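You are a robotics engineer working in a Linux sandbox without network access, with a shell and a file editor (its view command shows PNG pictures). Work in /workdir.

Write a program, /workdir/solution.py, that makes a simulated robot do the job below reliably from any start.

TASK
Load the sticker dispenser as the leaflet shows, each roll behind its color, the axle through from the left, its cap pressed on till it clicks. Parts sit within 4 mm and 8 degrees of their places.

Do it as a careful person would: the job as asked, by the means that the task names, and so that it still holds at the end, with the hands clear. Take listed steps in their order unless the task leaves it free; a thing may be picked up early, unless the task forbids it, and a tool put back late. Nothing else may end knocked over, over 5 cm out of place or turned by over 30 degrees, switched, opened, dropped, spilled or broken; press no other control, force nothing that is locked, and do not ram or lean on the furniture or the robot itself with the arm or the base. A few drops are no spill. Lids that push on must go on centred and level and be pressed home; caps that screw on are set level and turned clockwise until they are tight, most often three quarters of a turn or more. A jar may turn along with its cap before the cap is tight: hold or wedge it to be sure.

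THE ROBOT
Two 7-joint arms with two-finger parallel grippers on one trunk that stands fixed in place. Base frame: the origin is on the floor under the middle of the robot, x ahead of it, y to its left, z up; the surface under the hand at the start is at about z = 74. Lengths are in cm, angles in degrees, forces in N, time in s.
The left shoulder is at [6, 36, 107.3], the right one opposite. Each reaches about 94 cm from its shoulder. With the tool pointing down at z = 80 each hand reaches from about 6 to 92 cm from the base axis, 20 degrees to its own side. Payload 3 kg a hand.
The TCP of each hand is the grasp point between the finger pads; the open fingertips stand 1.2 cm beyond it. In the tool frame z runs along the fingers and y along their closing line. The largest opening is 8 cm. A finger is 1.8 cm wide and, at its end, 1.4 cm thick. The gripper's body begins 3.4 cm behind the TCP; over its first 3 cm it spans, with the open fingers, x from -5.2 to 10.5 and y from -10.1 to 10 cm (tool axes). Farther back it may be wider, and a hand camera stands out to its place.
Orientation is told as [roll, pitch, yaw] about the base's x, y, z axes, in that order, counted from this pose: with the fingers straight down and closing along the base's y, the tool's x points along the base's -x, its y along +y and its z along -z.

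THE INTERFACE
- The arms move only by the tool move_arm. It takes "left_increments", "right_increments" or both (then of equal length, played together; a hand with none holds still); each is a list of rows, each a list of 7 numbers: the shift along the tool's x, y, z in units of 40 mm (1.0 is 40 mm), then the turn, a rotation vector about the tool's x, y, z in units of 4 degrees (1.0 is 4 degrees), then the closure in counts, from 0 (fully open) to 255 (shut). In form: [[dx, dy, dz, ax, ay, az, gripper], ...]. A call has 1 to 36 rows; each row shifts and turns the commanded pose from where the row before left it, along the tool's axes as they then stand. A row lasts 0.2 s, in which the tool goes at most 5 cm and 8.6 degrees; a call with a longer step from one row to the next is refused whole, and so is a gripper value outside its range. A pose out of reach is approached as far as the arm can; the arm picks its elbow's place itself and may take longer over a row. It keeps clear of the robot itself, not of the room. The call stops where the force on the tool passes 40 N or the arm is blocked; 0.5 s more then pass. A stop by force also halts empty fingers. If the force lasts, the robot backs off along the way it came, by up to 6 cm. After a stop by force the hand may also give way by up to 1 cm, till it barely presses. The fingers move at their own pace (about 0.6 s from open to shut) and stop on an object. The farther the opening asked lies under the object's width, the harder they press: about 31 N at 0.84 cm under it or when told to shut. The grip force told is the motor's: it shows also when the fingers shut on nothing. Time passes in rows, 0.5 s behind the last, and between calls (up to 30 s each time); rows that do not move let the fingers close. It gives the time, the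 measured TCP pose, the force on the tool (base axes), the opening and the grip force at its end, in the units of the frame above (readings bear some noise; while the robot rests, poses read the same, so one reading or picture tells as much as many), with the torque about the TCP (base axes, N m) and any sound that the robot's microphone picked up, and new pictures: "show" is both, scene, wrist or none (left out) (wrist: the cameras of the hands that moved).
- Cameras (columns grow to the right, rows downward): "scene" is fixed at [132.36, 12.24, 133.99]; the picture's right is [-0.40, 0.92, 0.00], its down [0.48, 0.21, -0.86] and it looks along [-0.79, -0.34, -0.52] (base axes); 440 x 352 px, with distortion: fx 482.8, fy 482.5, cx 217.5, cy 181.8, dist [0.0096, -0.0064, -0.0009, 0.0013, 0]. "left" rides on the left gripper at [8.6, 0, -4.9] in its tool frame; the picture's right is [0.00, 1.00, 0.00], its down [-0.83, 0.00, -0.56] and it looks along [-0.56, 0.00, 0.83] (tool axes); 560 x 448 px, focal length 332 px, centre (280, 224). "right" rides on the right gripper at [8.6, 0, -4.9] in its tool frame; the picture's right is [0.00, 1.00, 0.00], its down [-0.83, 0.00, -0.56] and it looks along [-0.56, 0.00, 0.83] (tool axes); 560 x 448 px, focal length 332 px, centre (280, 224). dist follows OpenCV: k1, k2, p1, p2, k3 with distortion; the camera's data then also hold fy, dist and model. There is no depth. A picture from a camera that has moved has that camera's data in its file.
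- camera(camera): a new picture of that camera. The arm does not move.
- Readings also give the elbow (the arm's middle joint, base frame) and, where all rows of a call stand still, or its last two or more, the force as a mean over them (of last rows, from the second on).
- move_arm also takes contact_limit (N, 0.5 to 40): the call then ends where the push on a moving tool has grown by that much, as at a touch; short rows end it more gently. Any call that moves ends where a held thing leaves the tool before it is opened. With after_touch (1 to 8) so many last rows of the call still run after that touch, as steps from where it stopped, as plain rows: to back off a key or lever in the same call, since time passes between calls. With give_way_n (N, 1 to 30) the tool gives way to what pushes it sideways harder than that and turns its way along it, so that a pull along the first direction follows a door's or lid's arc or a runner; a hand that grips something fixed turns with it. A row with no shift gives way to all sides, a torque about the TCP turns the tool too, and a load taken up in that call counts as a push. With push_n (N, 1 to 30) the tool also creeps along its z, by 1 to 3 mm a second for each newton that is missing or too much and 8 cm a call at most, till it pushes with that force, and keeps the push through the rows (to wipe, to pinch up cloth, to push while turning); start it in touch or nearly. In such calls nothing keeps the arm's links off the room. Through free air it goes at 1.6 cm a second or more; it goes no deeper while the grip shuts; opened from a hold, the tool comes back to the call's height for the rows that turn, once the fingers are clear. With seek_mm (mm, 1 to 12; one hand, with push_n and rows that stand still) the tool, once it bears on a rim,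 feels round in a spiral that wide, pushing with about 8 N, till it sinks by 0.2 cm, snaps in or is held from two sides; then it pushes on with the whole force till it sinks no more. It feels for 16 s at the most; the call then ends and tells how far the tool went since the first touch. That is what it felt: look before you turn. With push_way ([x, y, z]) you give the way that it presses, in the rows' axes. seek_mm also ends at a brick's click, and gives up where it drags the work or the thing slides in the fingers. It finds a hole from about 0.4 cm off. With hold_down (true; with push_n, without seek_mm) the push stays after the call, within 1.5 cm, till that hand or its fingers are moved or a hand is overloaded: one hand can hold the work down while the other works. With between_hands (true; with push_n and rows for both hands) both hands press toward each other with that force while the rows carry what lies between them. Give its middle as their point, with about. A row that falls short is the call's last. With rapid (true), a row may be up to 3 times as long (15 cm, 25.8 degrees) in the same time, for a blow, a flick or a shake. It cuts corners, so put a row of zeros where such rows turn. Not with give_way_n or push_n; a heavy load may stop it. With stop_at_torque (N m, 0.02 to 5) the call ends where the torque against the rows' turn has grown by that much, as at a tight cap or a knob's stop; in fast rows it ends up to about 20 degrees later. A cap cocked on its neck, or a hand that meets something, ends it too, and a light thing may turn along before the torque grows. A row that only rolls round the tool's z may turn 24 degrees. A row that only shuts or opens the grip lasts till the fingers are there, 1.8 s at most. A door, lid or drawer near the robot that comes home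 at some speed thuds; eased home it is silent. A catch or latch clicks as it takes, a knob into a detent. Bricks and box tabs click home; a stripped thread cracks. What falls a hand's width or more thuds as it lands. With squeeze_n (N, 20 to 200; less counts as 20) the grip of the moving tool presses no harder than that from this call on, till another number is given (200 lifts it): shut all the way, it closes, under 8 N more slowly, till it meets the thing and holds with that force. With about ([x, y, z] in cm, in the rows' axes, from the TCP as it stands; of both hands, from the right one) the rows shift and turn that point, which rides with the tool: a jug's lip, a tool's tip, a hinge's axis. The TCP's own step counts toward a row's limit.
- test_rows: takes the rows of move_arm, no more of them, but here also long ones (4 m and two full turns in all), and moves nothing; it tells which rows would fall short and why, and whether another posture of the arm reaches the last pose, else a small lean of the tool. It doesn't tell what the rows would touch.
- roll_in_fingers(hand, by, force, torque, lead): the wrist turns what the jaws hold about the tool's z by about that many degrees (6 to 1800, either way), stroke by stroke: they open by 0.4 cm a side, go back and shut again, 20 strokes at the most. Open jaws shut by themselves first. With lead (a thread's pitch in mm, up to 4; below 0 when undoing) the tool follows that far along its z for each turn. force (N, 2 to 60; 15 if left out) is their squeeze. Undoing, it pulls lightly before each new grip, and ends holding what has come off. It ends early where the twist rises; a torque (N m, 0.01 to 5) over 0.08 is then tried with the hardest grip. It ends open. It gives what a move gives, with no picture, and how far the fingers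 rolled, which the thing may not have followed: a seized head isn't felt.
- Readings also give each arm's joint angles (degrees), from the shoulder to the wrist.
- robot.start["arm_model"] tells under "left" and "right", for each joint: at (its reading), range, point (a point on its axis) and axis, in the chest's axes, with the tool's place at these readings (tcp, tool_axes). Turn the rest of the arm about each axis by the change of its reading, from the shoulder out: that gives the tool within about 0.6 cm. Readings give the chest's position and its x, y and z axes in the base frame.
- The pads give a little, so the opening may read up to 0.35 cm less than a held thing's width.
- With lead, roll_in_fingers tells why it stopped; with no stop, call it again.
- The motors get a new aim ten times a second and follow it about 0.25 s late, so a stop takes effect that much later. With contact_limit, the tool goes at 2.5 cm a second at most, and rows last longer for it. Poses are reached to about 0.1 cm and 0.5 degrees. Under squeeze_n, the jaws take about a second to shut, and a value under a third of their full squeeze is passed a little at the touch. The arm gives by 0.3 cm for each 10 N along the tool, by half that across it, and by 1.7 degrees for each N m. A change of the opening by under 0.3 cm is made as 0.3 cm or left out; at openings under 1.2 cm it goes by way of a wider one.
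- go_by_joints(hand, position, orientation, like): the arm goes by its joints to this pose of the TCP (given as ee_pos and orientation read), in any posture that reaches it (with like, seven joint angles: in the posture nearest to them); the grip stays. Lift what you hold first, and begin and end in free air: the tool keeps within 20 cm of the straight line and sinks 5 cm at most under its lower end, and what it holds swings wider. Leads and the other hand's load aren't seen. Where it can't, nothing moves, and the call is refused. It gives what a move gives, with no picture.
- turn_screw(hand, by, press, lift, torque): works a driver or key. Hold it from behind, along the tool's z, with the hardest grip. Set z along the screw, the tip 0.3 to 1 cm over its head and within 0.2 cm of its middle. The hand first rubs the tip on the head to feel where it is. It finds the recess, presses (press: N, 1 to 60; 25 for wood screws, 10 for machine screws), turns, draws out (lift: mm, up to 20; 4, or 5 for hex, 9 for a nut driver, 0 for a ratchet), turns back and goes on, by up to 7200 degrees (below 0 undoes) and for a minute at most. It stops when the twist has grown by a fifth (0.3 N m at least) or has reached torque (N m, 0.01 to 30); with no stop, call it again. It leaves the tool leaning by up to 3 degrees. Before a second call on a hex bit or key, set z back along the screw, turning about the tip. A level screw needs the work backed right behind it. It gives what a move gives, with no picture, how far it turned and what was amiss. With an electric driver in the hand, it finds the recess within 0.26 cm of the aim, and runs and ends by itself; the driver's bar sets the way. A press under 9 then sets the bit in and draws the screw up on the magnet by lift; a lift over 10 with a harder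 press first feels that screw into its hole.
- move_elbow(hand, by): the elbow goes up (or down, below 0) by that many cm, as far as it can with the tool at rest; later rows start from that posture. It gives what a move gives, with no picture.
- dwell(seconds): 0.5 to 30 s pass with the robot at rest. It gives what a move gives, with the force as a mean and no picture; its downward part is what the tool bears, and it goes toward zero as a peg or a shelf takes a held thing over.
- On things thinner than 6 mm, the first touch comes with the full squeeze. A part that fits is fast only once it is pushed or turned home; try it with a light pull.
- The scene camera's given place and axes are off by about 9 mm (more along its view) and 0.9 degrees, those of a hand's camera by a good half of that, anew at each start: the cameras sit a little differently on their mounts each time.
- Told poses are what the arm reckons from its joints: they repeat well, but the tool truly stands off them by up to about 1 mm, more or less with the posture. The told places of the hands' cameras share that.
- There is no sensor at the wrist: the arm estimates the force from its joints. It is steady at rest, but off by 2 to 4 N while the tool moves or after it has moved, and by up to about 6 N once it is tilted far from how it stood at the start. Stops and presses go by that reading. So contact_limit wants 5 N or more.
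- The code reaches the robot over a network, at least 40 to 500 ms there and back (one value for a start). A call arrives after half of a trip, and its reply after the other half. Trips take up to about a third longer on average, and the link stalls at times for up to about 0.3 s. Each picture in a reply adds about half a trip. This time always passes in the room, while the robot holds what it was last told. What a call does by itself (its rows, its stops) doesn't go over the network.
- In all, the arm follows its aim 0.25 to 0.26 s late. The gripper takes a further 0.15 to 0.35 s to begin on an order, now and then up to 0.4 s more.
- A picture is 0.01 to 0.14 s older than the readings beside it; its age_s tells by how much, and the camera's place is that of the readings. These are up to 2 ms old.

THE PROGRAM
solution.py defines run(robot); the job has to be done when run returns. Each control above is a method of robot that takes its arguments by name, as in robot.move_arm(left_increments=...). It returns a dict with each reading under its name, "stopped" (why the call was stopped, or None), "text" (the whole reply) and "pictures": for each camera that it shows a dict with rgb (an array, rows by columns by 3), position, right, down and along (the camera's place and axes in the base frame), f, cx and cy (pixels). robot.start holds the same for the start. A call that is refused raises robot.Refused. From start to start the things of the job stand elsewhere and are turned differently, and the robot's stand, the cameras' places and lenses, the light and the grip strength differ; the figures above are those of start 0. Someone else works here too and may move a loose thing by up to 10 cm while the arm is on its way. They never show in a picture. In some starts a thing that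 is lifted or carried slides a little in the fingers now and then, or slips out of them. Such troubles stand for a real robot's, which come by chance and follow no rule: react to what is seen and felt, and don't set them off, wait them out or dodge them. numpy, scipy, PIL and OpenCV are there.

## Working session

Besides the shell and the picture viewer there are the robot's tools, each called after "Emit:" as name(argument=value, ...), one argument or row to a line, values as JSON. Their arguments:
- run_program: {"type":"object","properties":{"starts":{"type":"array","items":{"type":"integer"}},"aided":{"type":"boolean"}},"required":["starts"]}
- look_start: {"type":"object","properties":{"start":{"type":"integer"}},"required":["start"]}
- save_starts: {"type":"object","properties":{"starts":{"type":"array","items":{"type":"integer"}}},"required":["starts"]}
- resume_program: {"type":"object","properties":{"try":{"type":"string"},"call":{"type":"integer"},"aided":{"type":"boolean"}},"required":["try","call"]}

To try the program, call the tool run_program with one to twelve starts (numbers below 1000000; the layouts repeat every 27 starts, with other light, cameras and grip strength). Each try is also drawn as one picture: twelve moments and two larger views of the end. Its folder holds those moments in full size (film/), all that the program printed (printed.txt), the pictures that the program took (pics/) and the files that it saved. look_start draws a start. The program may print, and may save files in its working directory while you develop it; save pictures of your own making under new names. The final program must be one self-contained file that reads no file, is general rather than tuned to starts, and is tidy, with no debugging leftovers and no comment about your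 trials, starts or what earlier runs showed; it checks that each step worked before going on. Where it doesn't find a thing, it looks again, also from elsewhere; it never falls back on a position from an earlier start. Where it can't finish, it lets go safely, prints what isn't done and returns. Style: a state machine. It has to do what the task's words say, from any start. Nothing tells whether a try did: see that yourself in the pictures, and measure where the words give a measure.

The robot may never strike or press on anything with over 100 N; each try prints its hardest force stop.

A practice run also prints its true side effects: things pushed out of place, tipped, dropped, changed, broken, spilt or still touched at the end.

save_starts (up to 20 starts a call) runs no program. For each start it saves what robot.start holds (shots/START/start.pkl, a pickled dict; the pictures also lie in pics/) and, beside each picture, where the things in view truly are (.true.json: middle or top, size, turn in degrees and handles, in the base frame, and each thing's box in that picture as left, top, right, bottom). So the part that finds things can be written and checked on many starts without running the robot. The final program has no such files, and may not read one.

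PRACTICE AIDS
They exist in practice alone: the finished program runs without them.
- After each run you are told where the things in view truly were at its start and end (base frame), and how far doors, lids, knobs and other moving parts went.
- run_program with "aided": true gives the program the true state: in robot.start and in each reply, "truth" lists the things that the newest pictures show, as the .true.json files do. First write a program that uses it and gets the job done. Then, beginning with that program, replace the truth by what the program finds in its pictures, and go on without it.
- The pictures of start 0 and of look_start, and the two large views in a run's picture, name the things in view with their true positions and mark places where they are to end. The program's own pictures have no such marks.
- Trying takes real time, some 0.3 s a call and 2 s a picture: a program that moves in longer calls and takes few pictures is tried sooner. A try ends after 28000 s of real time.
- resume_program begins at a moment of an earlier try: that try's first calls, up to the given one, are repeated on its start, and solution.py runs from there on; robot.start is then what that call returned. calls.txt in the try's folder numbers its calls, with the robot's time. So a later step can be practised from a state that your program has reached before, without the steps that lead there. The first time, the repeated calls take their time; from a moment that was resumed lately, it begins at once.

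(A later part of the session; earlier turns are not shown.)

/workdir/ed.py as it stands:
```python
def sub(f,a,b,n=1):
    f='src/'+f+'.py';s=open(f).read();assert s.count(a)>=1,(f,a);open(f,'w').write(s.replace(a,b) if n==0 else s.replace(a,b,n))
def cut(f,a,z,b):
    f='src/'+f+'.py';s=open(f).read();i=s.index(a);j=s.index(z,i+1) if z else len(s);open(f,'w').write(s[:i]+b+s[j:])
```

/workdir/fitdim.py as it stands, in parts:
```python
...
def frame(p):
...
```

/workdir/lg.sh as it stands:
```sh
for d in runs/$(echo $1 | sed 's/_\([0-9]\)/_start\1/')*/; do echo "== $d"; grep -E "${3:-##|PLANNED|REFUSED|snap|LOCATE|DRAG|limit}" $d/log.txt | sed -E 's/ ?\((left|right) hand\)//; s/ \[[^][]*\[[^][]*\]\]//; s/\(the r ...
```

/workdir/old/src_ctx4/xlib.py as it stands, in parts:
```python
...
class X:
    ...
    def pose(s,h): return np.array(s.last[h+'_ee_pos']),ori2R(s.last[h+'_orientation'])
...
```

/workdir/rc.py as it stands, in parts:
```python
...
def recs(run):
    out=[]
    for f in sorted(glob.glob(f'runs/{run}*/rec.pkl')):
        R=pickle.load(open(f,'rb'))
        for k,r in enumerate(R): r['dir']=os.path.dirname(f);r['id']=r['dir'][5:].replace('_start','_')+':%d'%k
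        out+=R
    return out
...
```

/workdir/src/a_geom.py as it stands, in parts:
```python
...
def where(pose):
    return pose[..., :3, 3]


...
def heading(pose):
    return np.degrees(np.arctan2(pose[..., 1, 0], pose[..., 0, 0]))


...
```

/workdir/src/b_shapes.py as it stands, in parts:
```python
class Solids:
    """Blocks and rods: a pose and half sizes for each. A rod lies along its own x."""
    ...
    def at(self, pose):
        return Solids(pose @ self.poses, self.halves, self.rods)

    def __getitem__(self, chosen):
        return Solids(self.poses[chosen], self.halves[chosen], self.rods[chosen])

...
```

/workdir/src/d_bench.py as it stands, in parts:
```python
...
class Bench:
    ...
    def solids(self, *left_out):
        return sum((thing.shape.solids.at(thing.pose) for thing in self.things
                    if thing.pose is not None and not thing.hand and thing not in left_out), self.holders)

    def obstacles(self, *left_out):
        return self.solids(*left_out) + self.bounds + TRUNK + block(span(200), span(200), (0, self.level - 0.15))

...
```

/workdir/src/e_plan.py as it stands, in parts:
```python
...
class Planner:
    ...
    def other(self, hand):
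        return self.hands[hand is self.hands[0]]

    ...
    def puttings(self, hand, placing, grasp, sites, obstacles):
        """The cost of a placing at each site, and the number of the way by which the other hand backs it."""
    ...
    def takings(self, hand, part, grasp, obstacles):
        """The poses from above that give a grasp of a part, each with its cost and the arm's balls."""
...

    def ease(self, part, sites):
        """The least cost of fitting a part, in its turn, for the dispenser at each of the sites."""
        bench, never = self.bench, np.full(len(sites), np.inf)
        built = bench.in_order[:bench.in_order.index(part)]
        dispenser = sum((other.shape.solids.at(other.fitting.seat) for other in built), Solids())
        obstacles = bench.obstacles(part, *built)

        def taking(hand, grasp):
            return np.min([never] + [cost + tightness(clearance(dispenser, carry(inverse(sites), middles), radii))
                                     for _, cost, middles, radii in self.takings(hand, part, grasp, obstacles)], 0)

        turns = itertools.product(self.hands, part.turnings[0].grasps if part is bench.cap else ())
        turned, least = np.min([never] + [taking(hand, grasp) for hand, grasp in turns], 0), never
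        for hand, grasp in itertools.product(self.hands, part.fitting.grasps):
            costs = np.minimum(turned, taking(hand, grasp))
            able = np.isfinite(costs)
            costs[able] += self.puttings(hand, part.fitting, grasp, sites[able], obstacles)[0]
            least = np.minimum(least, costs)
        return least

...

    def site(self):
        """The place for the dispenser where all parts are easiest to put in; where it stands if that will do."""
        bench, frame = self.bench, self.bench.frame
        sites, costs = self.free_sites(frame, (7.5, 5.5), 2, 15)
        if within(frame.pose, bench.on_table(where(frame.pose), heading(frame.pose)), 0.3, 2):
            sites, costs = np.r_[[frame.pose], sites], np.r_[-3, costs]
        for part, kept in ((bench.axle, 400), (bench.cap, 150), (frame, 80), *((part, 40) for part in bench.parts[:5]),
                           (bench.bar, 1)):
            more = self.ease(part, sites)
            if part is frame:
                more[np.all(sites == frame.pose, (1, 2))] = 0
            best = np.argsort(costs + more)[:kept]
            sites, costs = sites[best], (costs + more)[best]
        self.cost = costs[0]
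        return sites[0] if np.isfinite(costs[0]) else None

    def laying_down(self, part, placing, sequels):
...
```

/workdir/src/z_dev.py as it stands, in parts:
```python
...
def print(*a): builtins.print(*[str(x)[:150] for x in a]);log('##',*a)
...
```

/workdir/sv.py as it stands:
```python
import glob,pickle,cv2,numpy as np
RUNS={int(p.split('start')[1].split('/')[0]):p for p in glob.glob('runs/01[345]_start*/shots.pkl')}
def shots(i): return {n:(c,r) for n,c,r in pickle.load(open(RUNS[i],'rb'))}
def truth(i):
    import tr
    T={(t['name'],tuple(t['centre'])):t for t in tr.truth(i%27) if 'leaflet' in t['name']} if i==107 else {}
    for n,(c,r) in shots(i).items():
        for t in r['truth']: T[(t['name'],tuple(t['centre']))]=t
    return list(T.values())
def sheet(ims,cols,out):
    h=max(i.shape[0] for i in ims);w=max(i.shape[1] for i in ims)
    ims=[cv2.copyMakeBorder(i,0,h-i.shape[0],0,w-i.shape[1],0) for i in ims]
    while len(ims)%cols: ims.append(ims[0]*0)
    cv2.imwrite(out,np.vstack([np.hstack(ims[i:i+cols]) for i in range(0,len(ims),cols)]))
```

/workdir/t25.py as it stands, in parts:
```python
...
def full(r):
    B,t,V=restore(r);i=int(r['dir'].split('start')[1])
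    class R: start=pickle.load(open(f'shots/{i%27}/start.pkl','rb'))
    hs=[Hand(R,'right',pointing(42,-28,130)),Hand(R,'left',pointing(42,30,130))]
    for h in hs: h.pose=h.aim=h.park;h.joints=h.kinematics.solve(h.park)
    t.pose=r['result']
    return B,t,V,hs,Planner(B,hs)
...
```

Emit:
run_program(
  starts=[400,401,402,403,404,405,406,407,408,409,410,411],
  aided=true,
)

```text
start 400: the program ran to its end; ended at 507 s after 292 calls; force stops 0; side effects: none; picture: runs/033_start400/film.png
truly, at the start (base frame, cm): dispenser frame middle [60.9, -24.8, 77.0], turned 93.0 degrees; green sticker roll middle [35.3, -22.7, 77.7], turned -30.0 degrees; yellow sticker roll middle [47.2, -21.6, 77.7], turned -30.0 degrees; red sticker roll middle [41.3, -22.2, 77.7], turned -29.0 degrees; spacer plate middle [79.6, -10.7, 78.3], turned -175.0 degrees; spacer plate middle [75.2, -11.1, 78.3], turned -175.0 degrees; dispenser axle middle [62.4, -11.6, 76.3], turned -85.0 degrees; guide bar middle [62.8, -2.3, 74.7], turned 22.0 degrees; axle cap middle [46.5, -5.6, 75.0], turned 124.0 degrees; leaflet middle [58.4, -45.4, 87.3], turned -175.0 degrees
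truly, at the end (base frame, cm): dispenser frame middle [37.9, -6.0, 77.0], turned 105.0 degrees; green sticker roll middle [37.5, -10.3, 78.3], turned -165.0 degrees; yellow sticker roll middle [36.5, -6.4, 78.4], turned -165.0 degrees; red sticker roll middle [35.5, -2.3, 78.4], turned 15.0 degrees; spacer plate middle [37.1, -8.3, 78.9], turned 105.0 degrees; spacer plate middle [36.0, -4.4, 78.9], turned 105.0 degrees; dispenser axle middle [36.6, -6.5, 78.3], turned -165.0 degrees; guide bar middle [41.1, -5.1, 77.3], turned 105.0 degrees; axle cap middle [34.7, 0.6, 78.3], turned 15.0 degrees
The dispenser is loaded.

start 401: the program ran to its end; ended at 460 s after 292 calls; force stops 0; side effects: none; picture: runs/033_start401/film.png
truly, at the start (base frame, cm): dispenser frame middle [62.9, -20.4, 77.0], turned -153.0 degrees; green sticker roll middle [33.2, -15.9, 77.7], turned -34.0 degrees; yellow sticker roll middle [45.2, -15.6, 77.7], turned -34.0 degrees; red sticker roll middle [39.2, -15.8, 77.7], turned -33.0 degrees; spacer plate middle [78.3, -7.0, 78.3], turned -179.0 degrees; spacer plate middle [73.8, -7.1, 78.3], turned -179.0 degrees; dispenser axle middle [61.0, -6.7, 76.3], turned -89.0 degrees; guide bar middle [56.6, 2.0, 74.7], turned -165.0 degrees; axle cap middle [46.1, -5.4, 75.0], turned 140.0 degrees; leaflet middle [64.1, -39.9, 87.3], turned -179.0 degrees
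truly, at the end (base frame, cm): dispenser frame middle [58.4, -18.1, 77.0], turned -15.0 degrees; green sticker roll middle [54.8, -15.6, 78.3], turned -105.0 degrees; yellow sticker roll middle [58.7, -16.8, 78.4], turned 75.0 degrees; red sticker roll middle [62.7, -17.8, 78.4], turned -105.0 degrees; spacer plate middle [60.8, -17.3, 78.9], turned -15.0 degrees; spacer plate middle [56.9, -16.3, 78.9], turned 165.0 degrees; dispenser axle middle [58.7, -16.7, 78.3], turned 75.0 degrees; guide bar middle [57.5, -21.4, 77.3], turned 165.0 degrees; axle cap middle [65.7, -18.7, 78.3], turned -105.0 degrees
The dispenser is loaded.

start 402: the program ran to its end; ended at 488 s after 301 calls; force stops 0; side effects: none; picture: runs/033_start402/film.png
truly, at the start (base frame, cm): dispenser frame middle [56.1, -27.6, 77.0], turned 87.0 degrees; green sticker roll middle [27.7, -21.3, 77.7], turned -37.0 degrees; yellow sticker roll middle [39.7, -21.8, 77.7], turned -37.0 degrees; red sticker roll middle [33.7, -21.6, 77.7], turned -36.0 degrees; spacer plate middle [73.2, -15.2, 78.3], turned 178.0 degrees; spacer plate middle [68.7, -15.0, 78.3], turned 178.0 degrees; dispenser axle middle [56.0, -13.9, 76.3], turned -92.0 degrees; guide bar middle [54.6, -6.5, 74.7], turned -147.0 degrees; axle cap middle [36.9, -10.7, 75.0], turned -50.0 degrees; leaflet middle [47.8, -48.7, 87.3], turned -180.0 degrees
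truly, at the end (base frame, cm): dispenser frame middle [51.5, -23.9, 77.0], turned 165.0 degrees; green sticker roll middle [55.1, -26.4, 78.4], turned -105.0 degrees; yellow sticker roll middle [51.1, -25.3, 78.3], turned -105.0 degrees; red sticker roll middle [47.2, -24.2, 78.3], turned -105.0 degrees; spacer plate middle [53.1, -25.9, 78.9], turned 165.0 degrees; spacer plate middle [49.2, -24.8, 78.9], turned 165.0 degrees; dispenser axle middle [51.3, -25.3, 78.3], turned -105.0 degrees; guide bar middle [52.4, -20.7, 77.3], turned 165.0 degrees; axle cap middle [44.3, -23.4, 78.3], turned -105.0 degrees
Setback in APPROACH: the frame is not where it should be
The dispenser is loaded.

start 403: the program ran to its end; ended at 498 s after 287 calls; force stops 0; side effects: none; picture: runs/033_start403/film.png
truly, at the start (base frame, cm): dispenser frame middle [63.2, -20.6, 77.0], turned -162.0 degrees; green sticker roll middle [36.4, -15.3, 77.7], turned -38.0 degrees; yellow sticker roll middle [48.4, -15.9, 77.7], turned -38.0 degrees; red sticker roll middle [42.4, -15.6, 77.7], turned -37.0 degrees; spacer plate middle [82.0, -9.8, 78.3], turned 177.0 degrees; spacer plate middle [77.5, -9.5, 78.3], turned 177.0 degrees; dispenser axle middle [64.8, -8.2, 76.3], turned -93.0 degrees; guide bar middle [72.7, 3.8, 74.7], turned -30.0 degrees; axle cap middle [57.8, -1.9, 75.0], turned -97.0 degrees; leaflet middle [52.1, -41.4, 87.3], turned 175.0 degrees
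truly, at the end (base frame, cm): dispenser frame middle [48.0, 0.0, 77.0], turned 90.0 degrees; green sticker roll middle [46.6, -4.0, 78.3], turned 0.0 degrees; yellow sticker roll middle [46.6, 0.1, 78.4], turned 180.0 degrees; red sticker roll middle [46.6, 3.9, 78.4], turned 0.0 degrees; spacer plate middle [46.5, -2.1, 78.9], turned 90.0 degrees; spacer plate middle [46.5, 2.0, 78.9], turned 90.0 degrees; dispenser axle middle [46.6, -0.2, 78.3], turned 180.0 degrees; guide bar middle [51.3, 0.0, 77.3], turned -90.0 degrees; axle cap middle [46.6, 7.1, 78.3], turned 180.0 degrees
The dispenser is loaded.

start 404: the program ran to its end; ended at 430 s after 292 calls; force stops 0; side effects: none; picture: runs/033_start404/film.png
truly, at the start (base frame, cm): dispenser frame middle [81.8, 5.7, 77.0], turned -16.0 degrees; green sticker roll middle [77.3, -22.4, 77.7], turned 53.0 degrees; yellow sticker roll middle [77.8, -10.4, 77.7], turned 53.0 degrees; red sticker roll middle [77.5, -16.4, 77.7], turned 54.0 degrees; spacer plate middle [71.0, 23.1, 78.3], turned -92.0 degrees; spacer plate middle [70.8, 18.6, 78.3], turned -92.0 degrees; dispenser axle middle [69.8, 5.9, 76.3], turned -2.0 degrees; guide bar middle [61.2, -13.4, 74.7], turned -77.0 degrees; axle cap middle [68.5, -14.1, 75.0], turned -125.0 degrees; cherry lip balm middle [58.2, 49.4, 80.6], turned -92.0 degrees; cherry lip balm middle [64.2, 49.2, 80.6], turned -92.0 degrees; apricot lip balm middle [70.2, 48.9, 80.6], turned -92.0 degrees
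truly, at the end (base frame, cm): dispenser frame middle [60.0, 4.2, 77.0], turned -90.0 degrees; green sticker roll middle [61.4, 8.1, 78.3], turned -180.0 degrees; yellow sticker roll middle [61.4, 4.1, 78.3], turned 0.0 degrees; red sticker roll middle [61.4, 0.2, 78.3], turned 0.0 degrees; spacer plate middle [61.4, 2.1, 78.9], turned -90.0 degrees; spacer plate middle [61.3, 6.2, 78.9], turned -90.0 degrees; dispenser axle middle [61.4, 4.3, 78.3], turned 0.0 degrees; guide bar middle [56.6, 4.1, 77.3], turned -90.0 degrees; axle cap middle [61.4, -3.0, 78.3], turned -180.0 degrees
The dispenser is loaded.

start 405: the program ran to its end; ended at 512 s after 305 calls; force stops 0; side effects: none; picture: runs/033_start405/film.png
truly, at the start (base frame, cm): dispenser frame middle [57.0, -26.4, 77.0], turned 179.0 degrees; green sticker roll middle [32.0, -19.5, 77.7], turned -41.0 degrees; yellow sticker roll middle [44.0, -20.7, 77.7], turned -41.0 degrees; red sticker roll middle [38.0, -20.1, 77.7], turned -40.0 degrees; spacer plate middle [77.9, -16.1, 78.3], turned 174.0 degrees; spacer plate middle [73.4, -15.6, 78.3], turned 174.0 degrees; dispenser axle middle [60.7, -13.7, 76.3], turned -96.0 degrees; guide bar middle [88.0, -30.3, 74.7], turned 149.0 degrees; axle cap middle [55.7, -3.2, 75.0], turned 83.0 degrees; leaflet middle [47.8, -45.4, 87.3], turned 178.0 degrees
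truly, at the end (base frame, cm): dispenser frame middle [46.0, -6.3, 77.0], turned 90.0 degrees; green sticker roll middle [44.6, -10.3, 78.3], turned 180.0 degrees; yellow sticker roll middle [44.6, -6.4, 78.3], turned 180.0 degrees; red sticker roll middle [44.6, -2.3, 78.4], turned 180.0 degrees; spacer plate middle [44.6, -4.2, 78.9], turned 90.0 degrees; spacer plate middle [44.6, -8.3, 78.9], turned 90.0 degrees; dispenser axle middle [44.6, -6.4, 78.3], turned 180.0 degrees; guide bar middle [49.4, -6.3, 77.3], turned 90.0 degrees; axle cap middle [44.7, 0.9, 78.3], turned 0.0 degrees
The dispenser is loaded.

start 406: the program ran to its end; ended at 1088 s after 617 calls; force stops 0; side effects: none; picture: runs/033_start406/film.png
truly, at the start (base frame, cm): dispenser frame middle [61.1, -15.2, 77.0], turned -8.0 degrees; green sticker roll middle [35.4, -14.5, 77.7], turned -29.0 degrees; yellow sticker roll middle [47.3, -13.2, 77.7], turned -29.0 degrees; red sticker roll middle [41.3, -13.9, 77.7], turned -27.0 degrees; spacer plate middle [79.5, -1.6, 78.3], turned -174.0 degrees; spacer plate middle [75.0, -2.1, 78.3], turned -174.0 degrees; dispenser axle middle [62.2, -2.9, 76.3], turned -84.0 degrees; guide bar middle [80.1, 8.7, 74.7], turned 161.0 degrees; axle cap middle [50.1, -2.5, 75.0], turned 68.0 degrees; leaflet middle [70.0, -37.5, 87.3], turned -172.0 degrees
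truly, at the end (base frame, cm): dispenser frame middle [61.1, -15.2, 77.0], turned -8.0 degrees; green sticker roll middle [57.4, -13.3, 78.3], turned -98.0 degrees; yellow sticker roll middle [61.2, -13.8, 78.3], turned 82.0 degrees; red sticker roll middle [65.2, -14.4, 78.4], turned -98.0 degrees; spacer plate middle [63.3, -14.1, 78.9], turned 172.0 degrees; spacer plate middle [59.3, -13.5, 78.9], turned 173.0 degrees; dispenser axle middle [60.2, 6.0, 74.8], turned 104.0 degrees; guide bar middle [80.1, 8.7, 74.7], turned 161.0 degrees; axle cap middle [50.1, -2.5, 75.0], turned 68.0 degrees
Setback in GRASP: stopped in row 5 (left hand): the held thing left the tool; the commanded pose is now the measured one
Setback in GRASP: stopped in row 6 (left hand): the held thing left the tool; the commanded pose is now the measured one
Not in place: axle, cap, guide bar

start 407: the program ran to its end; ended at 422 s after 283 calls; force stops 0; side effects: none; picture: runs/033_start407/film.png
truly, at the start (base frame, cm): dispenser frame middle [60.1, -23.1, 77.0], turned -7.0 degrees; green sticker roll middle [28.4, -16.7, 77.7], turned -39.0 degrees; yellow sticker roll middle [40.4, -17.5, 77.7], turned -39.0 degrees; red sticker roll middle [34.4, -17.1, 77.7], turned -38.0 degrees; spacer plate middle [74.1, -11.9, 78.3], turned 176.0 degrees; spacer plate middle [69.7, -11.6, 78.3], turned 176.0 degrees; dispenser axle middle [56.9, -10.1, 76.3], turned -94.0 degrees; guide bar middle [62.8, -1.5, 74.7], turned 45.0 degrees; axle cap middle [47.9, -1.4, 75.0], turned 12.0 degrees; leaflet middle [55.8, -41.2, 87.3], turned 174.0 degrees; cherry lip balm middle [100.8, 0.0, 80.6], turned 176.0 degrees
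truly, at the end (base frame, cm): dispenser frame middle [54.1, -20.0, 77.0], turned -15.0 degrees; green sticker roll middle [50.5, -17.6, 78.3], turned -105.0 degrees; yellow sticker roll middle [54.5, -18.6, 78.3], turned 75.0 degrees; red sticker roll middle [58.3, -19.7, 78.4], turned 75.0 degrees; spacer plate middle [56.4, -19.2, 78.9], turned 165.0 degrees; spacer plate middle [52.5, -18.1, 78.9], turned 165.0 degrees; dispenser axle middle [54.3, -18.6, 78.3], turned 75.0 degrees; guide bar middle [53.2, -23.3, 77.3], turned -15.0 degrees; axle cap middle [61.3, -20.5, 78.3], turned -105.0 degrees
The dispenser is loaded.

start 408: the program ran to its end; ended at 547 s after 305 calls; force stops 0; side effects: none; picture: runs/033_start408/film.png
truly, at the start (base frame, cm): dispenser frame middle [63.8, -25.5, 77.0], turned -168.0 degrees; green sticker roll middle [30.8, -18.8, 77.7], turned -38.0 degrees; yellow sticker roll middle [42.8, -19.5, 77.7], turned -39.0 degrees; red sticker roll middle [36.8, -19.1, 77.7], turned -37.0 degrees; spacer plate middle [76.4, -13.6, 78.3], turned 176.0 degrees; spacer plate middle [72.0, -13.3, 78.3], turned 176.0 degrees; dispenser axle middle [59.2, -11.9, 76.3], turned -94.0 degrees; guide bar middle [65.0, -0.4, 74.7], turned 153.0 degrees; axle cap middle [39.4, -12.6, 75.0], turned 100.0 degrees; leaflet middle [55.7, -46.6, 87.3], turned 177.0 degrees
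truly, at the end (base frame, cm): dispenser frame middle [56.0, -22.0, 77.0], turned 165.0 degrees; green sticker roll middle [59.5, -24.4, 78.4], turned -105.0 degrees; yellow sticker roll middle [55.5, -23.3, 78.3], turned -105.0 degrees; red sticker roll middle [51.8, -22.3, 78.4], turned -105.0 degrees; spacer plate middle [53.6, -22.8, 78.9], turned 165.0 degrees; spacer plate middle [57.5, -23.8, 78.9], turned -15.0 degrees; dispenser axle middle [55.8, -23.4, 78.3], turned -105.0 degrees; guide bar middle [56.8, -18.7, 77.3], turned 165.0 degrees; axle cap middle [48.7, -21.5, 78.3], turned 75.0 degrees
Setback in GRASP: stopped in row 5 (right hand): the held thing left the tool; the commanded pose is now the measured one
The dispenser is loaded.

start 409: the program ran to its end; ended at 553 s after 355 calls; force stops 0; side effects: none; picture: runs/033_start409/film.png
truly, at the start (base frame, cm): dispenser frame middle [55.5, -35.4, 77.0], turned -19.0 degrees; green sticker roll middle [32.1, -25.9, 77.7], turned -41.0 degrees; yellow sticker roll middle [44.0, -27.3, 77.7], turned -42.0 degrees; red sticker roll middle [38.0, -26.6, 77.7], turned -40.0 degrees; spacer plate middle [77.9, -23.2, 78.3], turned 173.0 degrees; spacer plate middle [73.5, -22.7, 78.3], turned 173.0 degrees; dispenser axle middle [60.8, -20.6, 76.3], turned -97.0 degrees; guide bar middle [76.1, -39.8, 74.7], turned -14.0 degrees; axle cap middle [55.2, -10.9, 75.0], turned 111.0 degrees; leaflet middle [51.2, -54.1, 87.3], turned 175.0 degrees
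truly, at the end (base frame, cm): dispenser frame middle [46.0, -11.9, 77.0], turned 90.0 degrees; green sticker roll middle [44.5, -15.9, 78.4], turned 0.0 degrees; yellow sticker roll middle [44.6, -11.9, 78.4], turned 0.0 degrees; red sticker roll middle [44.6, -7.9, 78.3], turned 180.0 degrees; spacer plate middle [44.5, -13.9, 78.9], turned 90.0 degrees; spacer plate middle [44.6, -9.9, 78.9], turned 90.0 degrees; dispenser axle middle [44.6, -12.1, 78.3], turned 180.0 degrees; guide bar middle [49.4, -12.0, 77.3], turned 90.0 degrees; axle cap middle [44.6, -4.8, 78.3], turned 0.0 degrees
Setback in GRASP: stopped in row 5 (left hand): the held thing left the tool; the commanded pose is now the measured one
Setback in GRASP: stopped in row 5 (left hand): the held thing left the tool; the commanded pose is now the measured one
The dispenser is loaded.

start 410: the program ran to its end; ended at 544 s after 286 calls; force stops 0; side effects: none; picture: runs/033_start410/film.png
truly, at the start (base frame, cm): dispenser frame middle [62.1, -21.3, 77.0], turned -113.0 degrees; green sticker roll middle [38.9, -15.6, 77.7], turned -38.0 degrees; yellow sticker roll middle [50.9, -16.4, 77.7], turned -38.0 degrees; red sticker roll middle [44.9, -16.0, 77.7], turned -37.0 degrees; spacer plate middle [84.5, -10.4, 78.3], turned 177.0 degrees; spacer plate middle [80.1, -10.1, 78.3], turned 177.0 degrees; dispenser axle middle [67.3, -8.7, 76.3], turned -93.0 degrees; guide bar middle [60.3, 1.3, 74.7], turned -128.0 degrees; axle cap middle [53.2, -7.7, 75.0], turned 167.0 degrees; leaflet middle [68.5, -45.2, 87.3], turned 176.0 degrees
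truly, at the end (base frame, cm): dispenser frame middle [44.1, 0.0, 77.0], turned 90.0 degrees; green sticker roll middle [42.7, -3.9, 78.4], turned 0.0 degrees; yellow sticker roll middle [42.7, -0.2, 78.4], turned 180.0 degrees; red sticker roll middle [42.7, 3.8, 78.4], turned 0.0 degrees; spacer plate middle [42.7, 2.0, 78.9], turned 90.0 degrees; spacer plate middle [42.6, -2.0, 78.9], turned 90.0 degrees; dispenser axle middle [42.7, -0.2, 78.3], turned 180.0 degrees; guide bar middle [47.4, 0.0, 77.3], turned -90.0 degrees; axle cap middle [42.7, 7.1, 78.3], turned 0.0 degrees
The dispenser is loaded.

start 411: the program ran to its end; ended at 473 s after 299 calls; force stops 0; side effects: none; picture: runs/033_start411/film.png
truly, at the start (base frame, cm): dispenser frame middle [63.1, -24.6, 77.0], turned 26.0 degrees; green sticker roll middle [32.5, -22.4, 77.7], turned -30.0 degrees; yellow sticker roll middle [44.5, -21.3, 77.7], turned -30.0 degrees; red sticker roll middle [38.5, -21.8, 77.7], turned -28.0 degrees; spacer plate middle [76.8, -10.2, 78.3], turned -175.0 degrees; spacer plate middle [72.3, -10.7, 78.3], turned -175.0 degrees; dispenser axle middle [59.5, -11.3, 76.3], turned -85.0 degrees; guide bar middle [66.4, 1.5, 74.7], turned 6.0 degrees; axle cap middle [52.2, -0.7, 75.0], turned 92.0 degrees; leaflet middle [62.6, -45.9, 87.3], turned -177.0 degrees
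truly, at the end (base frame, cm): dispenser frame middle [42.0, -6.0, 77.0], turned -90.0 degrees; green sticker roll middle [43.4, -1.9, 78.3], turned -180.0 degrees; yellow sticker roll middle [43.4, -6.0, 78.4], turned 0.0 degrees; red sticker roll middle [43.4, -10.0, 78.3], turned -180.0 degrees; spacer plate middle [43.4, -8.0, 78.9], turned -90.0 degrees; spacer plate middle [43.4, -4.0, 78.9], turned -90.0 degrees; dispenser axle middle [43.4, -5.8, 78.3], turned 0.0 degrees; guide bar middle [38.6, -5.9, 77.3], turned -90.0 degrees; axle cap middle [43.4, -13.1, 78.3], turned -180.0 degrees
Setback in APPROACH: the frame is not where it should be
The dispenser is loaded.
```

```bash
cd /workdir && sh lg.sh 033_406 170 "##|PLANNED|LOCATE|DRAG" | head -24; grep LOCATE runs/033_start406/log.txt | head -4 | cut -c1-200; sh lg.sh 033 120 "SLID|LOCATE" | grep -v axle
```

```text
== runs/033_start406/
PLANNED left plate right 0 [74.99 -2.08 80.8 ] -> [ 61.03 -15.19 74. ] -8 6s
PLANNED right plate right 4 [79.45 -1.59 80.8 ] -> [ 61.07 -15.19 74. ] -8 0s
PLANNED green roll left 1 [ 35.3 -14.52 78.35] -> [ 61.01 -15.16 74. ] -8 0s
## GRASP: stopped in row 5: the held thing left the tool
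LOCATE 11 green roll 4 0.52 err [ 0.01 -0.02 -0.1 ] yaw 21.4 tilt 0.0/90 [ 35.11 -14.52 77.7 ]
PLANNED green roll left 0 [ 35.11 -14.52 78.35] -> [ 61.01 -15.16 74. ] -8 0s
## GRASP: stopped in row 6: the held thing left the tool
LOCATE 13 green roll 4 0.54 err [-0.04 0. -0.1 ] yaw -2.4 tilt 0.0/89 [ 35.86 -14.5 77.7 ]
PLANNED green roll left 0 [ 35.86 -14.5 78.35] -> [ 61.01 -15.16 74. ] -8 0s
PLANNED yellow roll left 1 [ 47.24 -13.22 78.35] -> [ 61.28 -15.35 74. ] -7 0s
PLANNED red roll left 0 [ 41.26 -13.89 78.35] -> [ 60.97 -15.09 74. ] -7 0s
PLANNED axle left turn[] 0 [63.99 -2.72 76.86] -> [60. 6. 74.] 180 1s
LOCATE 30 axle 4 0.65 err [-0.06 0.08 -0. ] yaw -0.5 tilt -2.7/93 [60.22 4.86 74.8 ]
PLANNED axle left turn[] 0 [58.29 4.5 75.49] -> [60. 6. 74.] 0 1s
LOCATE 32 axle 4 0.67 err [-0.12 0.11 -0.01] yaw 0.3 tilt -2.7/93 [59.97 5.98 74.8 ]
PLANNED axle left turn[] 0 [58.03 5.6 75.49] -> [60. 6. 74.] 0 1s
LOCATE 34 axle 4 0.61 err [-0.04 0.12 -0.24] yaw -1.4 tilt -5.3/93 [59.92 6.41 74.57]
PLANNED axle right turn[] 0 [58.01 6.05 75.35] -> [60. 6. 74.] 0 1s
LOCATE 36 axle 4 0.64 err [-0.06 0.09 -0. ] yaw -1.0 tilt -2.7/93 [60.02 5.98 74.8 ]
PLANNED axle right turn[] 0 [58.09 5.6 75.49] -> [60. 6. 74.] 0 1s
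LOCATE 38 axle 4 0.65 err [-0.12 0.14 -0.01] yaw -21.5 tilt -2.7/93 [59.76 6.92 74.8 ]
PLANNED axle left turn[] 0 [57.82 6.63 75.49] -> [60. 6. 74.] 0 1s
LOCATE 40 axle 4 0.57 err [-0.03 0.05 -0. ] yaw -3.2 tilt -2.7/93 [60.16 5.55 74.8 ]
LOCATE 11 green roll 4 0.52 [0.51, 0.06, 0.52, 0.31, 0.09, 0.51, 0.51, 0.08, 0.09, [0.75]] err [ 0.01 -0.02 -0.1 ] yaw 21.4 tilt 0.0/90 [ 35.11 -14.52  77.7 ]
LOCATE 13 green roll 4 0.54 [0.51, 0.04, 0.54, 0.31, 0.06, 0.51, 0.32, 0.06, 0.1, [0.78]] err [-0.04  0.   -0.1 ] yaw -2.4 tilt 0.0/89 [ 35.86 -14.5   77.7 ]
LOCATE 30 axle 4 0.65 [0.52, 0.21, 0.32, 0.65, 0.48, 0.5, 0.19, [0.76]] err [-0.06  0.08 -0.  ] yaw -0.5 tilt -2.7/93 [60.22  4.86 74.8 ]
LOCATE 32 axle 4 0.67 [0.51, 0.53, 0.27, 0.67, 0.42, 0.53, 0.18, [0.63]] err [-0.12  0.11 -0.01] yaw 0.3 tilt -2.7/93 [59.97  5.98 74.8 ]
== runs/033_start400/
== runs/033_start401/
== runs/033_start402/
LOCATE 1 frame 4 0.60 err [-0.02 0.01 0. ] yaw 0.4 tilt 0.0/0 [ 50.59 -25.52 74. ]
== runs/033_start403/
== runs/033_start404/
== runs/033_start405/
## SLID guide bar 0.26 1 err [ 0.21 0.1 -0.18] yaw -0.4 tilt 1.0/0 PRIOR err [ 0.01 0.08 -0.01] yaw -0.2 tilt 0.1/0
== runs/033_start406/
LOCATE 11 green roll 4 0.52 err [ 0.01 -0.02 -0.1 ] yaw 21.4 tilt 0.0/90 [ 35.11 -14.52 77.7 ]
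LOCATE 13 green roll 4 0.54 err [-0.04 0. -0.1 ] yaw -2.4 tilt 0.0/89 [ 35.86 -14.5 77.7 ]
== runs/033_start407/
== runs/033_start408/
LOCATE 1 frame 4 0.75 err [ 0.05 -0.03 0. ] yaw -0.3 tilt 0.0/0 [ 63.75 -25.48 74. ]
== runs/033_start409/
LOCATE 13 green roll 4 0.52 err [ 0.11 -0. -0.11] yaw 5.6 tilt -2.9/93 [ 31.99 -25.79 77.78]
LOCATE 15 green roll 4 0.54 err [-0.1 -0.03 -0.1 ] yaw 1.0 tilt 0.0/90 [ 32. -25.92 77.7 ]
## SLID guide bar 0.22 0 err [ 0.23 0.14 -0.08] yaw -0.4 tilt -0.1/0 PRIOR err [ 0.02 0.12 -0.08] yaw -0.3 tilt 0.2/0
== runs/033_start410/
== runs/033_start411/
LOCATE 1 frame 4 0.61 err [-0. 0.04 0. ] yaw -0.1 tilt 0.0/0 [ 57.38 -21.66 74. ]
```

```bash
cd /workdir && cat t11.py t25.py t32.py | cut -c1-260; grep -n "TRACK.*frame" runs/033_start406/log.txt | cut -c1-130 | head -14
```

```text
from dv import *
import sys
KEY=['frame','leaflet','green','yellow','red','plate0','plate1','axle','cap','bar']
def setup(i):
    m,P,tc,(lvl,ho,bo,dr,row)=pickle.load(open(f'v/cal_{i}.pkl','rb'));B=Bench();B.level=lvl;B.row=row
    B.holders,B.bounds,B.margins=(Solids(**d) for d in (ho,bo,dr))
    for k,t in zip(KEY,B.things): t.pose=P[k]
    st=sv.shots(i)['sleft'][1];hs=[]
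    for side,y in (('left',30),('right',-28)):
        h=H();h.side=side;h.kinematics=Kinematics(st,side);h.park=h.pose=pointing(42,y,130);h.joints=h.kinematics.solve(h.pose);h.gap=8;hs.append(h)
    return B,Planner(B,hs)
if __name__=='__main__':
  for i in map(int,sys.argv[1:]):
    B,PL=setup(i);t0=time.time();s=PL.site();t1=time.time()-t0
    if s is None: print(i,'none');continue
    out=[]
    f0=B.frame.pose;t0=time.time()
    for p in B.in_order:
        if p is B.frame and (s==p.pose).all(): out.append('stay');continue
        cost=PL.ease(p,s[None])[0]
        if p is B.cap:
            c=PL.turning(p)
            if c is None: out.append('NOTURN');continue
            out.append('T'+c.hand.side[0]+str(where(c.site)[:2].astype(int)));p.pose=c.site@p.rests[1]
        c=PL.choose(p,p.fitting,s[None])
        if c is None: out.append('NONE');continue
        out.append('%s%d:%.1f'%(c.hand.side[0],[g is c.grasp for g in p.fitting.grasps].index(True),cost))
        if p is B.frame: p.pose=s
        else: B.seat(p)
    print(i,'%.0f+%.0fs'%(t1,time.time()-t0),'%.1f'%PL.cost,where(f0)[:2].astype(int),round(heading(f0)),'->',where(s)[:2].astype(int),round(heading(s)),*out,flush=True)
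from rc import *
exec(open('src/f_hand.py').read())
def full(r):
    B,t,V=restore(r);i=int(r['dir'].split('start')[1])
    class R: start=pickle.load(open(f'shots/{i%27}/start.pkl','rb'))
    hs=[Hand(R,'right',pointing(42,-28,130)),Hand(R,'left',pointing(42,30,130))]
    for h in hs: h.pose=h.aim=h.park;h.joints=h.kinematics.solve(h.park)
    t.pose=r['result']
    return B,t,V,hs,Planner(B,hs)
if __name__=='__main__':
    B,t,V,hs,PL=full(recs('023_start141')[25])
    c=PL.choose(t,t.fitting,B.frame.pose[None]);g=lookout(raised(c.pick,HOVER));print(c.pick,g,c.hand.kinematics.solve(g),c.hand.kinematics.solve(c.pick),c.hand.kinematics.low,c.hand.kinematics.high)
    h=c.hand;h.joints=np.array([41, 6, -3, 129, -6, 40, -137.]);h.pose=h.aim=h.kinematics.forward(h.joints)[0]
    print(len(list(PL.routes(h,g))))
from t25 import *
A=[(a.split(':')[0],int(k)) for a in sys.argv[2:] for k in a.split(':')[1].split(',')]
for run,k in A[int(sys.argv[1])::2]:
    r=recs(run.replace('_','_start'))[k];B,t,V,hs,PL=full(r);t.pose=None
    B.locate(t,V,r.get('last',shift(*r['middle'][:2],80)),B.ground(.6,r['middle'],r['reach']));t0=time.time()
    c=PL.choose(t,t.fitting,B.frame.pose[None]) or PL.turning(t)
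    if c: s='%s %s g%d -> %s %.0f'%(c.hand.side,'fit' if c.placing is t.fitting else [k for k,x in enumerate(t.turnings) if x is c.placing],[g is c.grasp for g in c.placing.grasps].index(True),where(c.site)[:2],heading(c.site))
    else:
        d=PL.dragging(t);s='NONE' if not d else 'drag %s at %s by %s z%s'%(d[0].side,where(d[1])-where(t.pose),(where(d[2])-where(d[1]))[:2],d[1][:3,2])
    print(r['id'],t.name,where(t.pose),s,'%.0fs'%(time.time()-t0),flush=True)
29:TRACK 2 carr frame  0.51 moved [ 0.04  0.03 -0.  ] [ 0.   0.  -0.1] err [-0.03  0.03 -0.  ] yaw 0.4 tilt -0.0/0 
43:TRACK 3 veri frame  0.53 moved [-0.01 -0.03 -0.  ] [ 0.   0.  -0.1] err [-0.03  0.   -0.  ] yaw 0.3 tilt -0.0/0 
63:TRACK 7 carr frame  0.50 moved [-0.04 -0.01 -0.  ] [ 0. -0.  0.] err [-0.08 -0.   -0.  ] yaw 0.4 tilt -0.0/0 
74:TRACK 8 veri frame  0.47 moved [-0.02  0.03 -0.  ] [ 0. -0.  0.] err [-0.1   0.03 -0.  ] yaw 0.4 tilt -0.0/0 
147:TRACK 16 carr frame  0.38 moved [ 0.3  -0.12 -0.  ] [0.  0.  0.3] err [ 0.2  -0.09 -0.  ] yaw 0.7 tilt -0.0/0 
159:TRACK 17 veri frame  0.44 moved [ 0.   -0.03 -0.  ] [ 0.  0. -0.] err [ 0.2  -0.13 -0.  ] yaw 0.6 tilt -0.0/0 
176:TRACK 21 carr frame  0.45 moved [-0.35  0.21 -0.  ] [ 0.  -0.  -0.1] err [-0.15  0.09 -0.  ] yaw 0.6 tilt -0.0/0 
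187:TRACK 22 veri frame  0.45 moved [ 0.01  0.   -0.  ] [ 0. -0.  0.] err [-0.14  0.09 -0.  ] yaw 0.6 tilt 0.0/0 
204:TRACK 26 carr frame  0.40 moved [ 0.26 -0.24 -0.  ] [ 0.   0.  -0.1] err [ 0.12 -0.15 -0.  ] yaw 0.5 tilt -0.0/0 
216:TRACK 27 veri frame  0.41 moved [-0.    0.03 -0.  ] [ 0.  0. -0.] err [ 0.11 -0.12 -0.  ] yaw 0.5 tilt -0.0/0 
```

```bash
cd /workdir && cat dv.py | cut -c1-200 | head -30; cat > t34.py <<'EOF'
from t25 import *
R=recs('033_start406')
for k in (0,2,16,21,26,27,28):
    B,t,V,hs,PL=full(R[k]);p=B.axle;site=B.frame.pose[None]
    for x in B.things: x.hand=None
    o=[]
    for h in hs:
        for gi,g in enumerate(p.fitting.grasps):
            tk=min([c for _,c,_,_ in PL.takings(h,p,g,B.obstacles(p))]+[np.inf])
            built=B.in_order[:6]
            pt=PL.puttings(h,p.fitting,g,site,B.obstacles(p,*built))[0][0]
            o.append('%s%d %.1f+%.1f'%(h.side[0],gi,tk,pt))
    print(k,where(site[0]),'%.1f'%heading(site[0]),'ease %.1f'%PL.ease(p,site)[0],*o)
EOF
python t34.py
```

```text
import sv,pickle,cv2,time
from sv import sheet
for f in ('a_geom','b_shapes','c_vision','d_bench','e_plan'): exec(open(f'src/{f}.py').read())
np.set_printoptions(suppress=True,precision=2,linewidth=200)
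class H:
    def __init__(s): s.mount=Body(None,MOUNT,[.5]*3+[.5]*3,s); s.table_colour=None;s.load=None
NAMES=['right0','right1','right2','left0','left1','left2']
def load(i,names=NAMES):
    S=sv.shots(i);hs={'left':H(),'right':H()}
    return hs,[View(hs[S[n][0]],S[n][1]['pictures'][S[n][0]],8.0) for n in names]
def tposes(i):
    T=sv.truth(i);g=lambda w:[t for t in T if w in t['name']];o={}
    P=lambda t,yaw:shift(*t['centre'])@turn(Z,yaw)
    t=g('frame')[0];o['frame']=shift(0,0,-3)@P(t,t['yaw'])
    for k,t in enumerate(sorted(g('plate'),key=lambda t:t['centre'][0]+t['centre'][1])): o[f'plate{k}']=P(t,t['yaw'])
    u=g('plate')[0]['yaw']
    for c in ('green','yellow','red'): o[c]=P(g(c)[0],u)
    o['axle']=P(g('dispenser axle')[0],u)
    o['cap']=P(g('cap')[0],0)@ALONG_Z
    t=g('bar')[0];o['bar']=P(t,t['yaw'])
    t=(g('leaflet')+[dict(centre=[104.,3.,0],yaw=-92,foot_top_z=[74.])])[0];o['leaflet']=shift(*t['centre'][:2],t['foot_top_z'][0])@turn(Z,t['yaw'])@shift(0,-9.65,0)
    return o
def draw(v,items,sc=2,crop=True,screens=None,pad=14):
    im=(255*v.rgb[...,::-1]**.7).astype(np.uint8);pts=[]
    for shape,pose,scr in items:
        _,px,nr,seen=v.edges(shape,pose,scr)
        if seen.sum()<1: continue
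        off,w=v.nearest_edges(px[seen],nr[seen],2);pts+=list(zip(px[seen],off,w))
    if not pts: return np.zeros((10,10,3),np.uint8)
    a=np.array([p[0] for p in pts]);lo=np.maximum(a.min(0)-pad,0).astype(int) if crop else np.zeros(2,int);hi=(a.max(0)+pad).astype(int) if crop else v.size
0 [ 61.03 -15.19  74.  ] -7.5 ease 1.4 r0 inf+inf r1 inf+inf r2 inf+inf r3 inf+inf l0 inf+inf l1 inf+1.3 l2 inf+inf l3 inf+inf
2 [ 61.08 -15.17  74.  ] -7.6 ease 1.4 r0 0.2+inf r1 0.1+inf r2 0.7+inf r3 inf+inf l0 0.2+inf l1 0.1+1.2 l2 0.7+inf l3 inf+inf
16 [ 61.29 -15.32  74.  ] -7.3 ease inf r0 0.4+inf r1 0.1+inf r2 0.9+inf r3 1.9+inf l0 0.4+inf l1 0.1+inf l2 0.9+inf l3 1.9+inf
21 [ 60.96 -15.09  74.  ] -7.4 ease 1.4 r0 0.1+inf r1 0.1+inf r2 0.6+inf r3 0.6+inf l0 0.1+inf l1 0.1+1.2 l2 0.6+inf l3 0.6+inf
26 [ 61.2  -15.36  74.  ] -7.5 ease inf r0 0.3+inf r1 0.1+inf r2 0.8+inf r3 0.9+inf l0 0.3+inf l1 0.1+inf l2 0.8+inf l3 0.9+inf
27 [ 61.2  -15.33  74.  ] -7.5 ease inf r0 0.3+inf r1 0.1+inf r2 0.8+inf r3 0.9+inf l0 0.3+inf l1 0.1+inf l2 0.8+inf l3 0.9+inf
28 [ 61.2  -15.33  74.  ] -7.5 ease inf r0 0.3+inf r1 0.1+inf r2 0.8+inf r3 0.9+inf l0 0.3+inf l1 0.1+inf l2 0.8+inf l3 0.9+inf
```

```bash
cd /workdir && for d in runs/0{1[5-9],2,3}*/; do if [ -f $d/log.txt ]; then awk -v d=$d '/^PLANNED/{n++; p=$2" "$3} /##.*not where/{print d, n, p, $0}' $d/log.txt; fi; done | sed 's/runs.//; s/## Setback in //; s/is not where it should be//' | cut -c1-100; ls -d runs/0{1[5-9],2,3}*/ | wc -l
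```

```text
017_start104/ 9 cap right CARRY: the dispenser is not where it was
017_start113/ 4 yellow roll APPROACH: the yellow roll is not where it was
018_start125/ 10 guide bar CARRY: the dispenser is not where it was
020_start132/ 1 frame right APPROACH: the frame 
022_start140/ 15 guide bar APPROACH: the guide bar 
022_start140/ 16 guide bar CARRY: the frame 
022_start141/ 7 red roll APPROACH: the red roll 
022_start144/ 6 left plate APPROACH: the left plate 
023_start149/ 3 right plate APPROACH: the right plate 
028_start164/ 4 left plate APPROACH: the left plate 
028_start166/ 1 frame right APPROACH: the frame 
029_start164/ 8 right plate VERIFY: the right plate 
029_start164/ 9 right plate VERIFY: the right plate 
029_start170/ 7 right plate VERIFY: the right plate 
030_start173/ 5 right plate APPROACH: the right plate 
030_start173/ 6 right plate APPROACH: the right plate 
030_start173/ 7 right plate APPROACH: the right plate 
030_start173/ 8 right plate APPROACH: the right plate 
030_start175/ 1 frame right APPROACH: the frame 
030_start175/ 7 right plate VERIFY: the right plate 
031_start177/ 1 frame right APPROACH: the frame 
031_start177/ 12 cap left APPROACH: the cap 
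031_start179/ 1 frame right APPROACH: the frame 
031_start182/ 1 frame right APPROACH: the frame 
031_start182/ 10 axle right CARRY: the frame 
031_start182/ 12 axle right VERIFY: the frame 
033_start402/ 1 frame right APPROACH: the frame 
033_start411/ 1 frame right APPROACH: the frame 
104
```

```bash
cd /workdir && cat > q.py <<'EOF'
from ed import *
sub('a_geom','''    def __getitem__(self, chosen):''','''    def grown(self, by):
        return Solids(self.poses, self.halves + by, self.rods)

    def __getitem__(self, chosen):''')
sub('e_plan','''        dispenser = sum((other.shape.solids.at(other.fitting.seat) for other in built), Solids())
''','''        dispenser = sum((other.shape.solids.at(other.fitting.seat) for other in built), Solids()).grown(spare)
''')
sub('e_plan','''    def ease(self, part, sites):
        """The least cost of fitting a part, in its turn, for the dispenser at each of the sites."""''','''    def ease(self, part, sites, spare):
        """The least cost of fitting a part in its turn, with room to spare, for the dispenser at each of the sites."""''')
sub('e_plan','''            costs[able] += self.puttings(hand, part.fitting, grasp, sites[able], obstacles)[0]''','''            costs[able] += self.puttings(hand, part.fitting, grasp, sites[able], obstacles.grown(spare))[0]''')
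sub('e_plan','''    def site(self):''','''    def site(self, spare=1.0):''')
sub('e_plan','''self.ease(part, sites)''','''self.ease(part, sites, spare)''')
sub('e_plan','''        return sites[0] if np.isfinite(costs[0]) else None
''','''        if np.isfinite(costs[0]):
            return sites[0]
        return self.site(spare - 0.5) if spare > 0 else None
''')
EOF
python q.py; sed -i 's/PL.ease(p,s\[None\])/PL.ease(p,s[None],0)/' t11.py; export OMP_NUM_THREADS=1; (python t11.py $(seq 100 113) > /tmp/o1 2>&1 & python t11.py $(seq 114 126) > /tmp/o2 2>&1; wait; cat /tmp/o1 /tmp/o2 | sed 's/  */ /g' | cut -c1-150)
```

```text
Traceback (most recent call last):
 File "/workdir/t11.py", line 20, in <module>
 cost=PL.ease(p,s[None],0)[0]
 ~~~~~~~^^^^^^^^^^^^^
TypeError: Planner.ease() takes 3 positional arguments but 4 were given
Traceback (most recent call last):
 File "/workdir/t11.py", line 20, in <module>
 cost=PL.ease(p,s[None],0)[0]
 ~~~~~~~^^^^^^^^^^^^^
TypeError: Planner.ease() takes 3 positional arguments but 4 were givenTraceback (most recent call last):
  File "/workdir/q.py", line 2, in <module>
    sub('a_geom','''    def __getitem__(self, chosen):''','''    def grown(self, by):
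    ~~~^^^^^^^^^^^^^^^^^^^^^^^^^^^^^^^^^^^^^^^^^^^^^^^^^^^^^^^^^^^^^^^^^^^^^^^^^^^^^^
            return Solids(self.poses, self.halves + by, self.rods)
            ^^^^^^^^^^^^^^^^^^^^^^^^^^^^^^^^^^^^^^^^^^^^^^^^^^^^^^
    
    
        def __getitem__(self, chosen):''')
        ^^^^^^^^^^^^^^^^^^^^^^^^^^^^^^^^^^
  File "/workdir/ed.py", line 2, in sub
    f='src/'+f+'.py';s=open(f).read();assert s.count(a)>=1,(f,a);open(f,'w').write(s.replace(a,b) if n==0 else s.replace(a,b,n))
                                             ^^^^^^^^^^^^^
AssertionError: ('src/a_geom.py', '    def __getitem__(self, chosen):')
```

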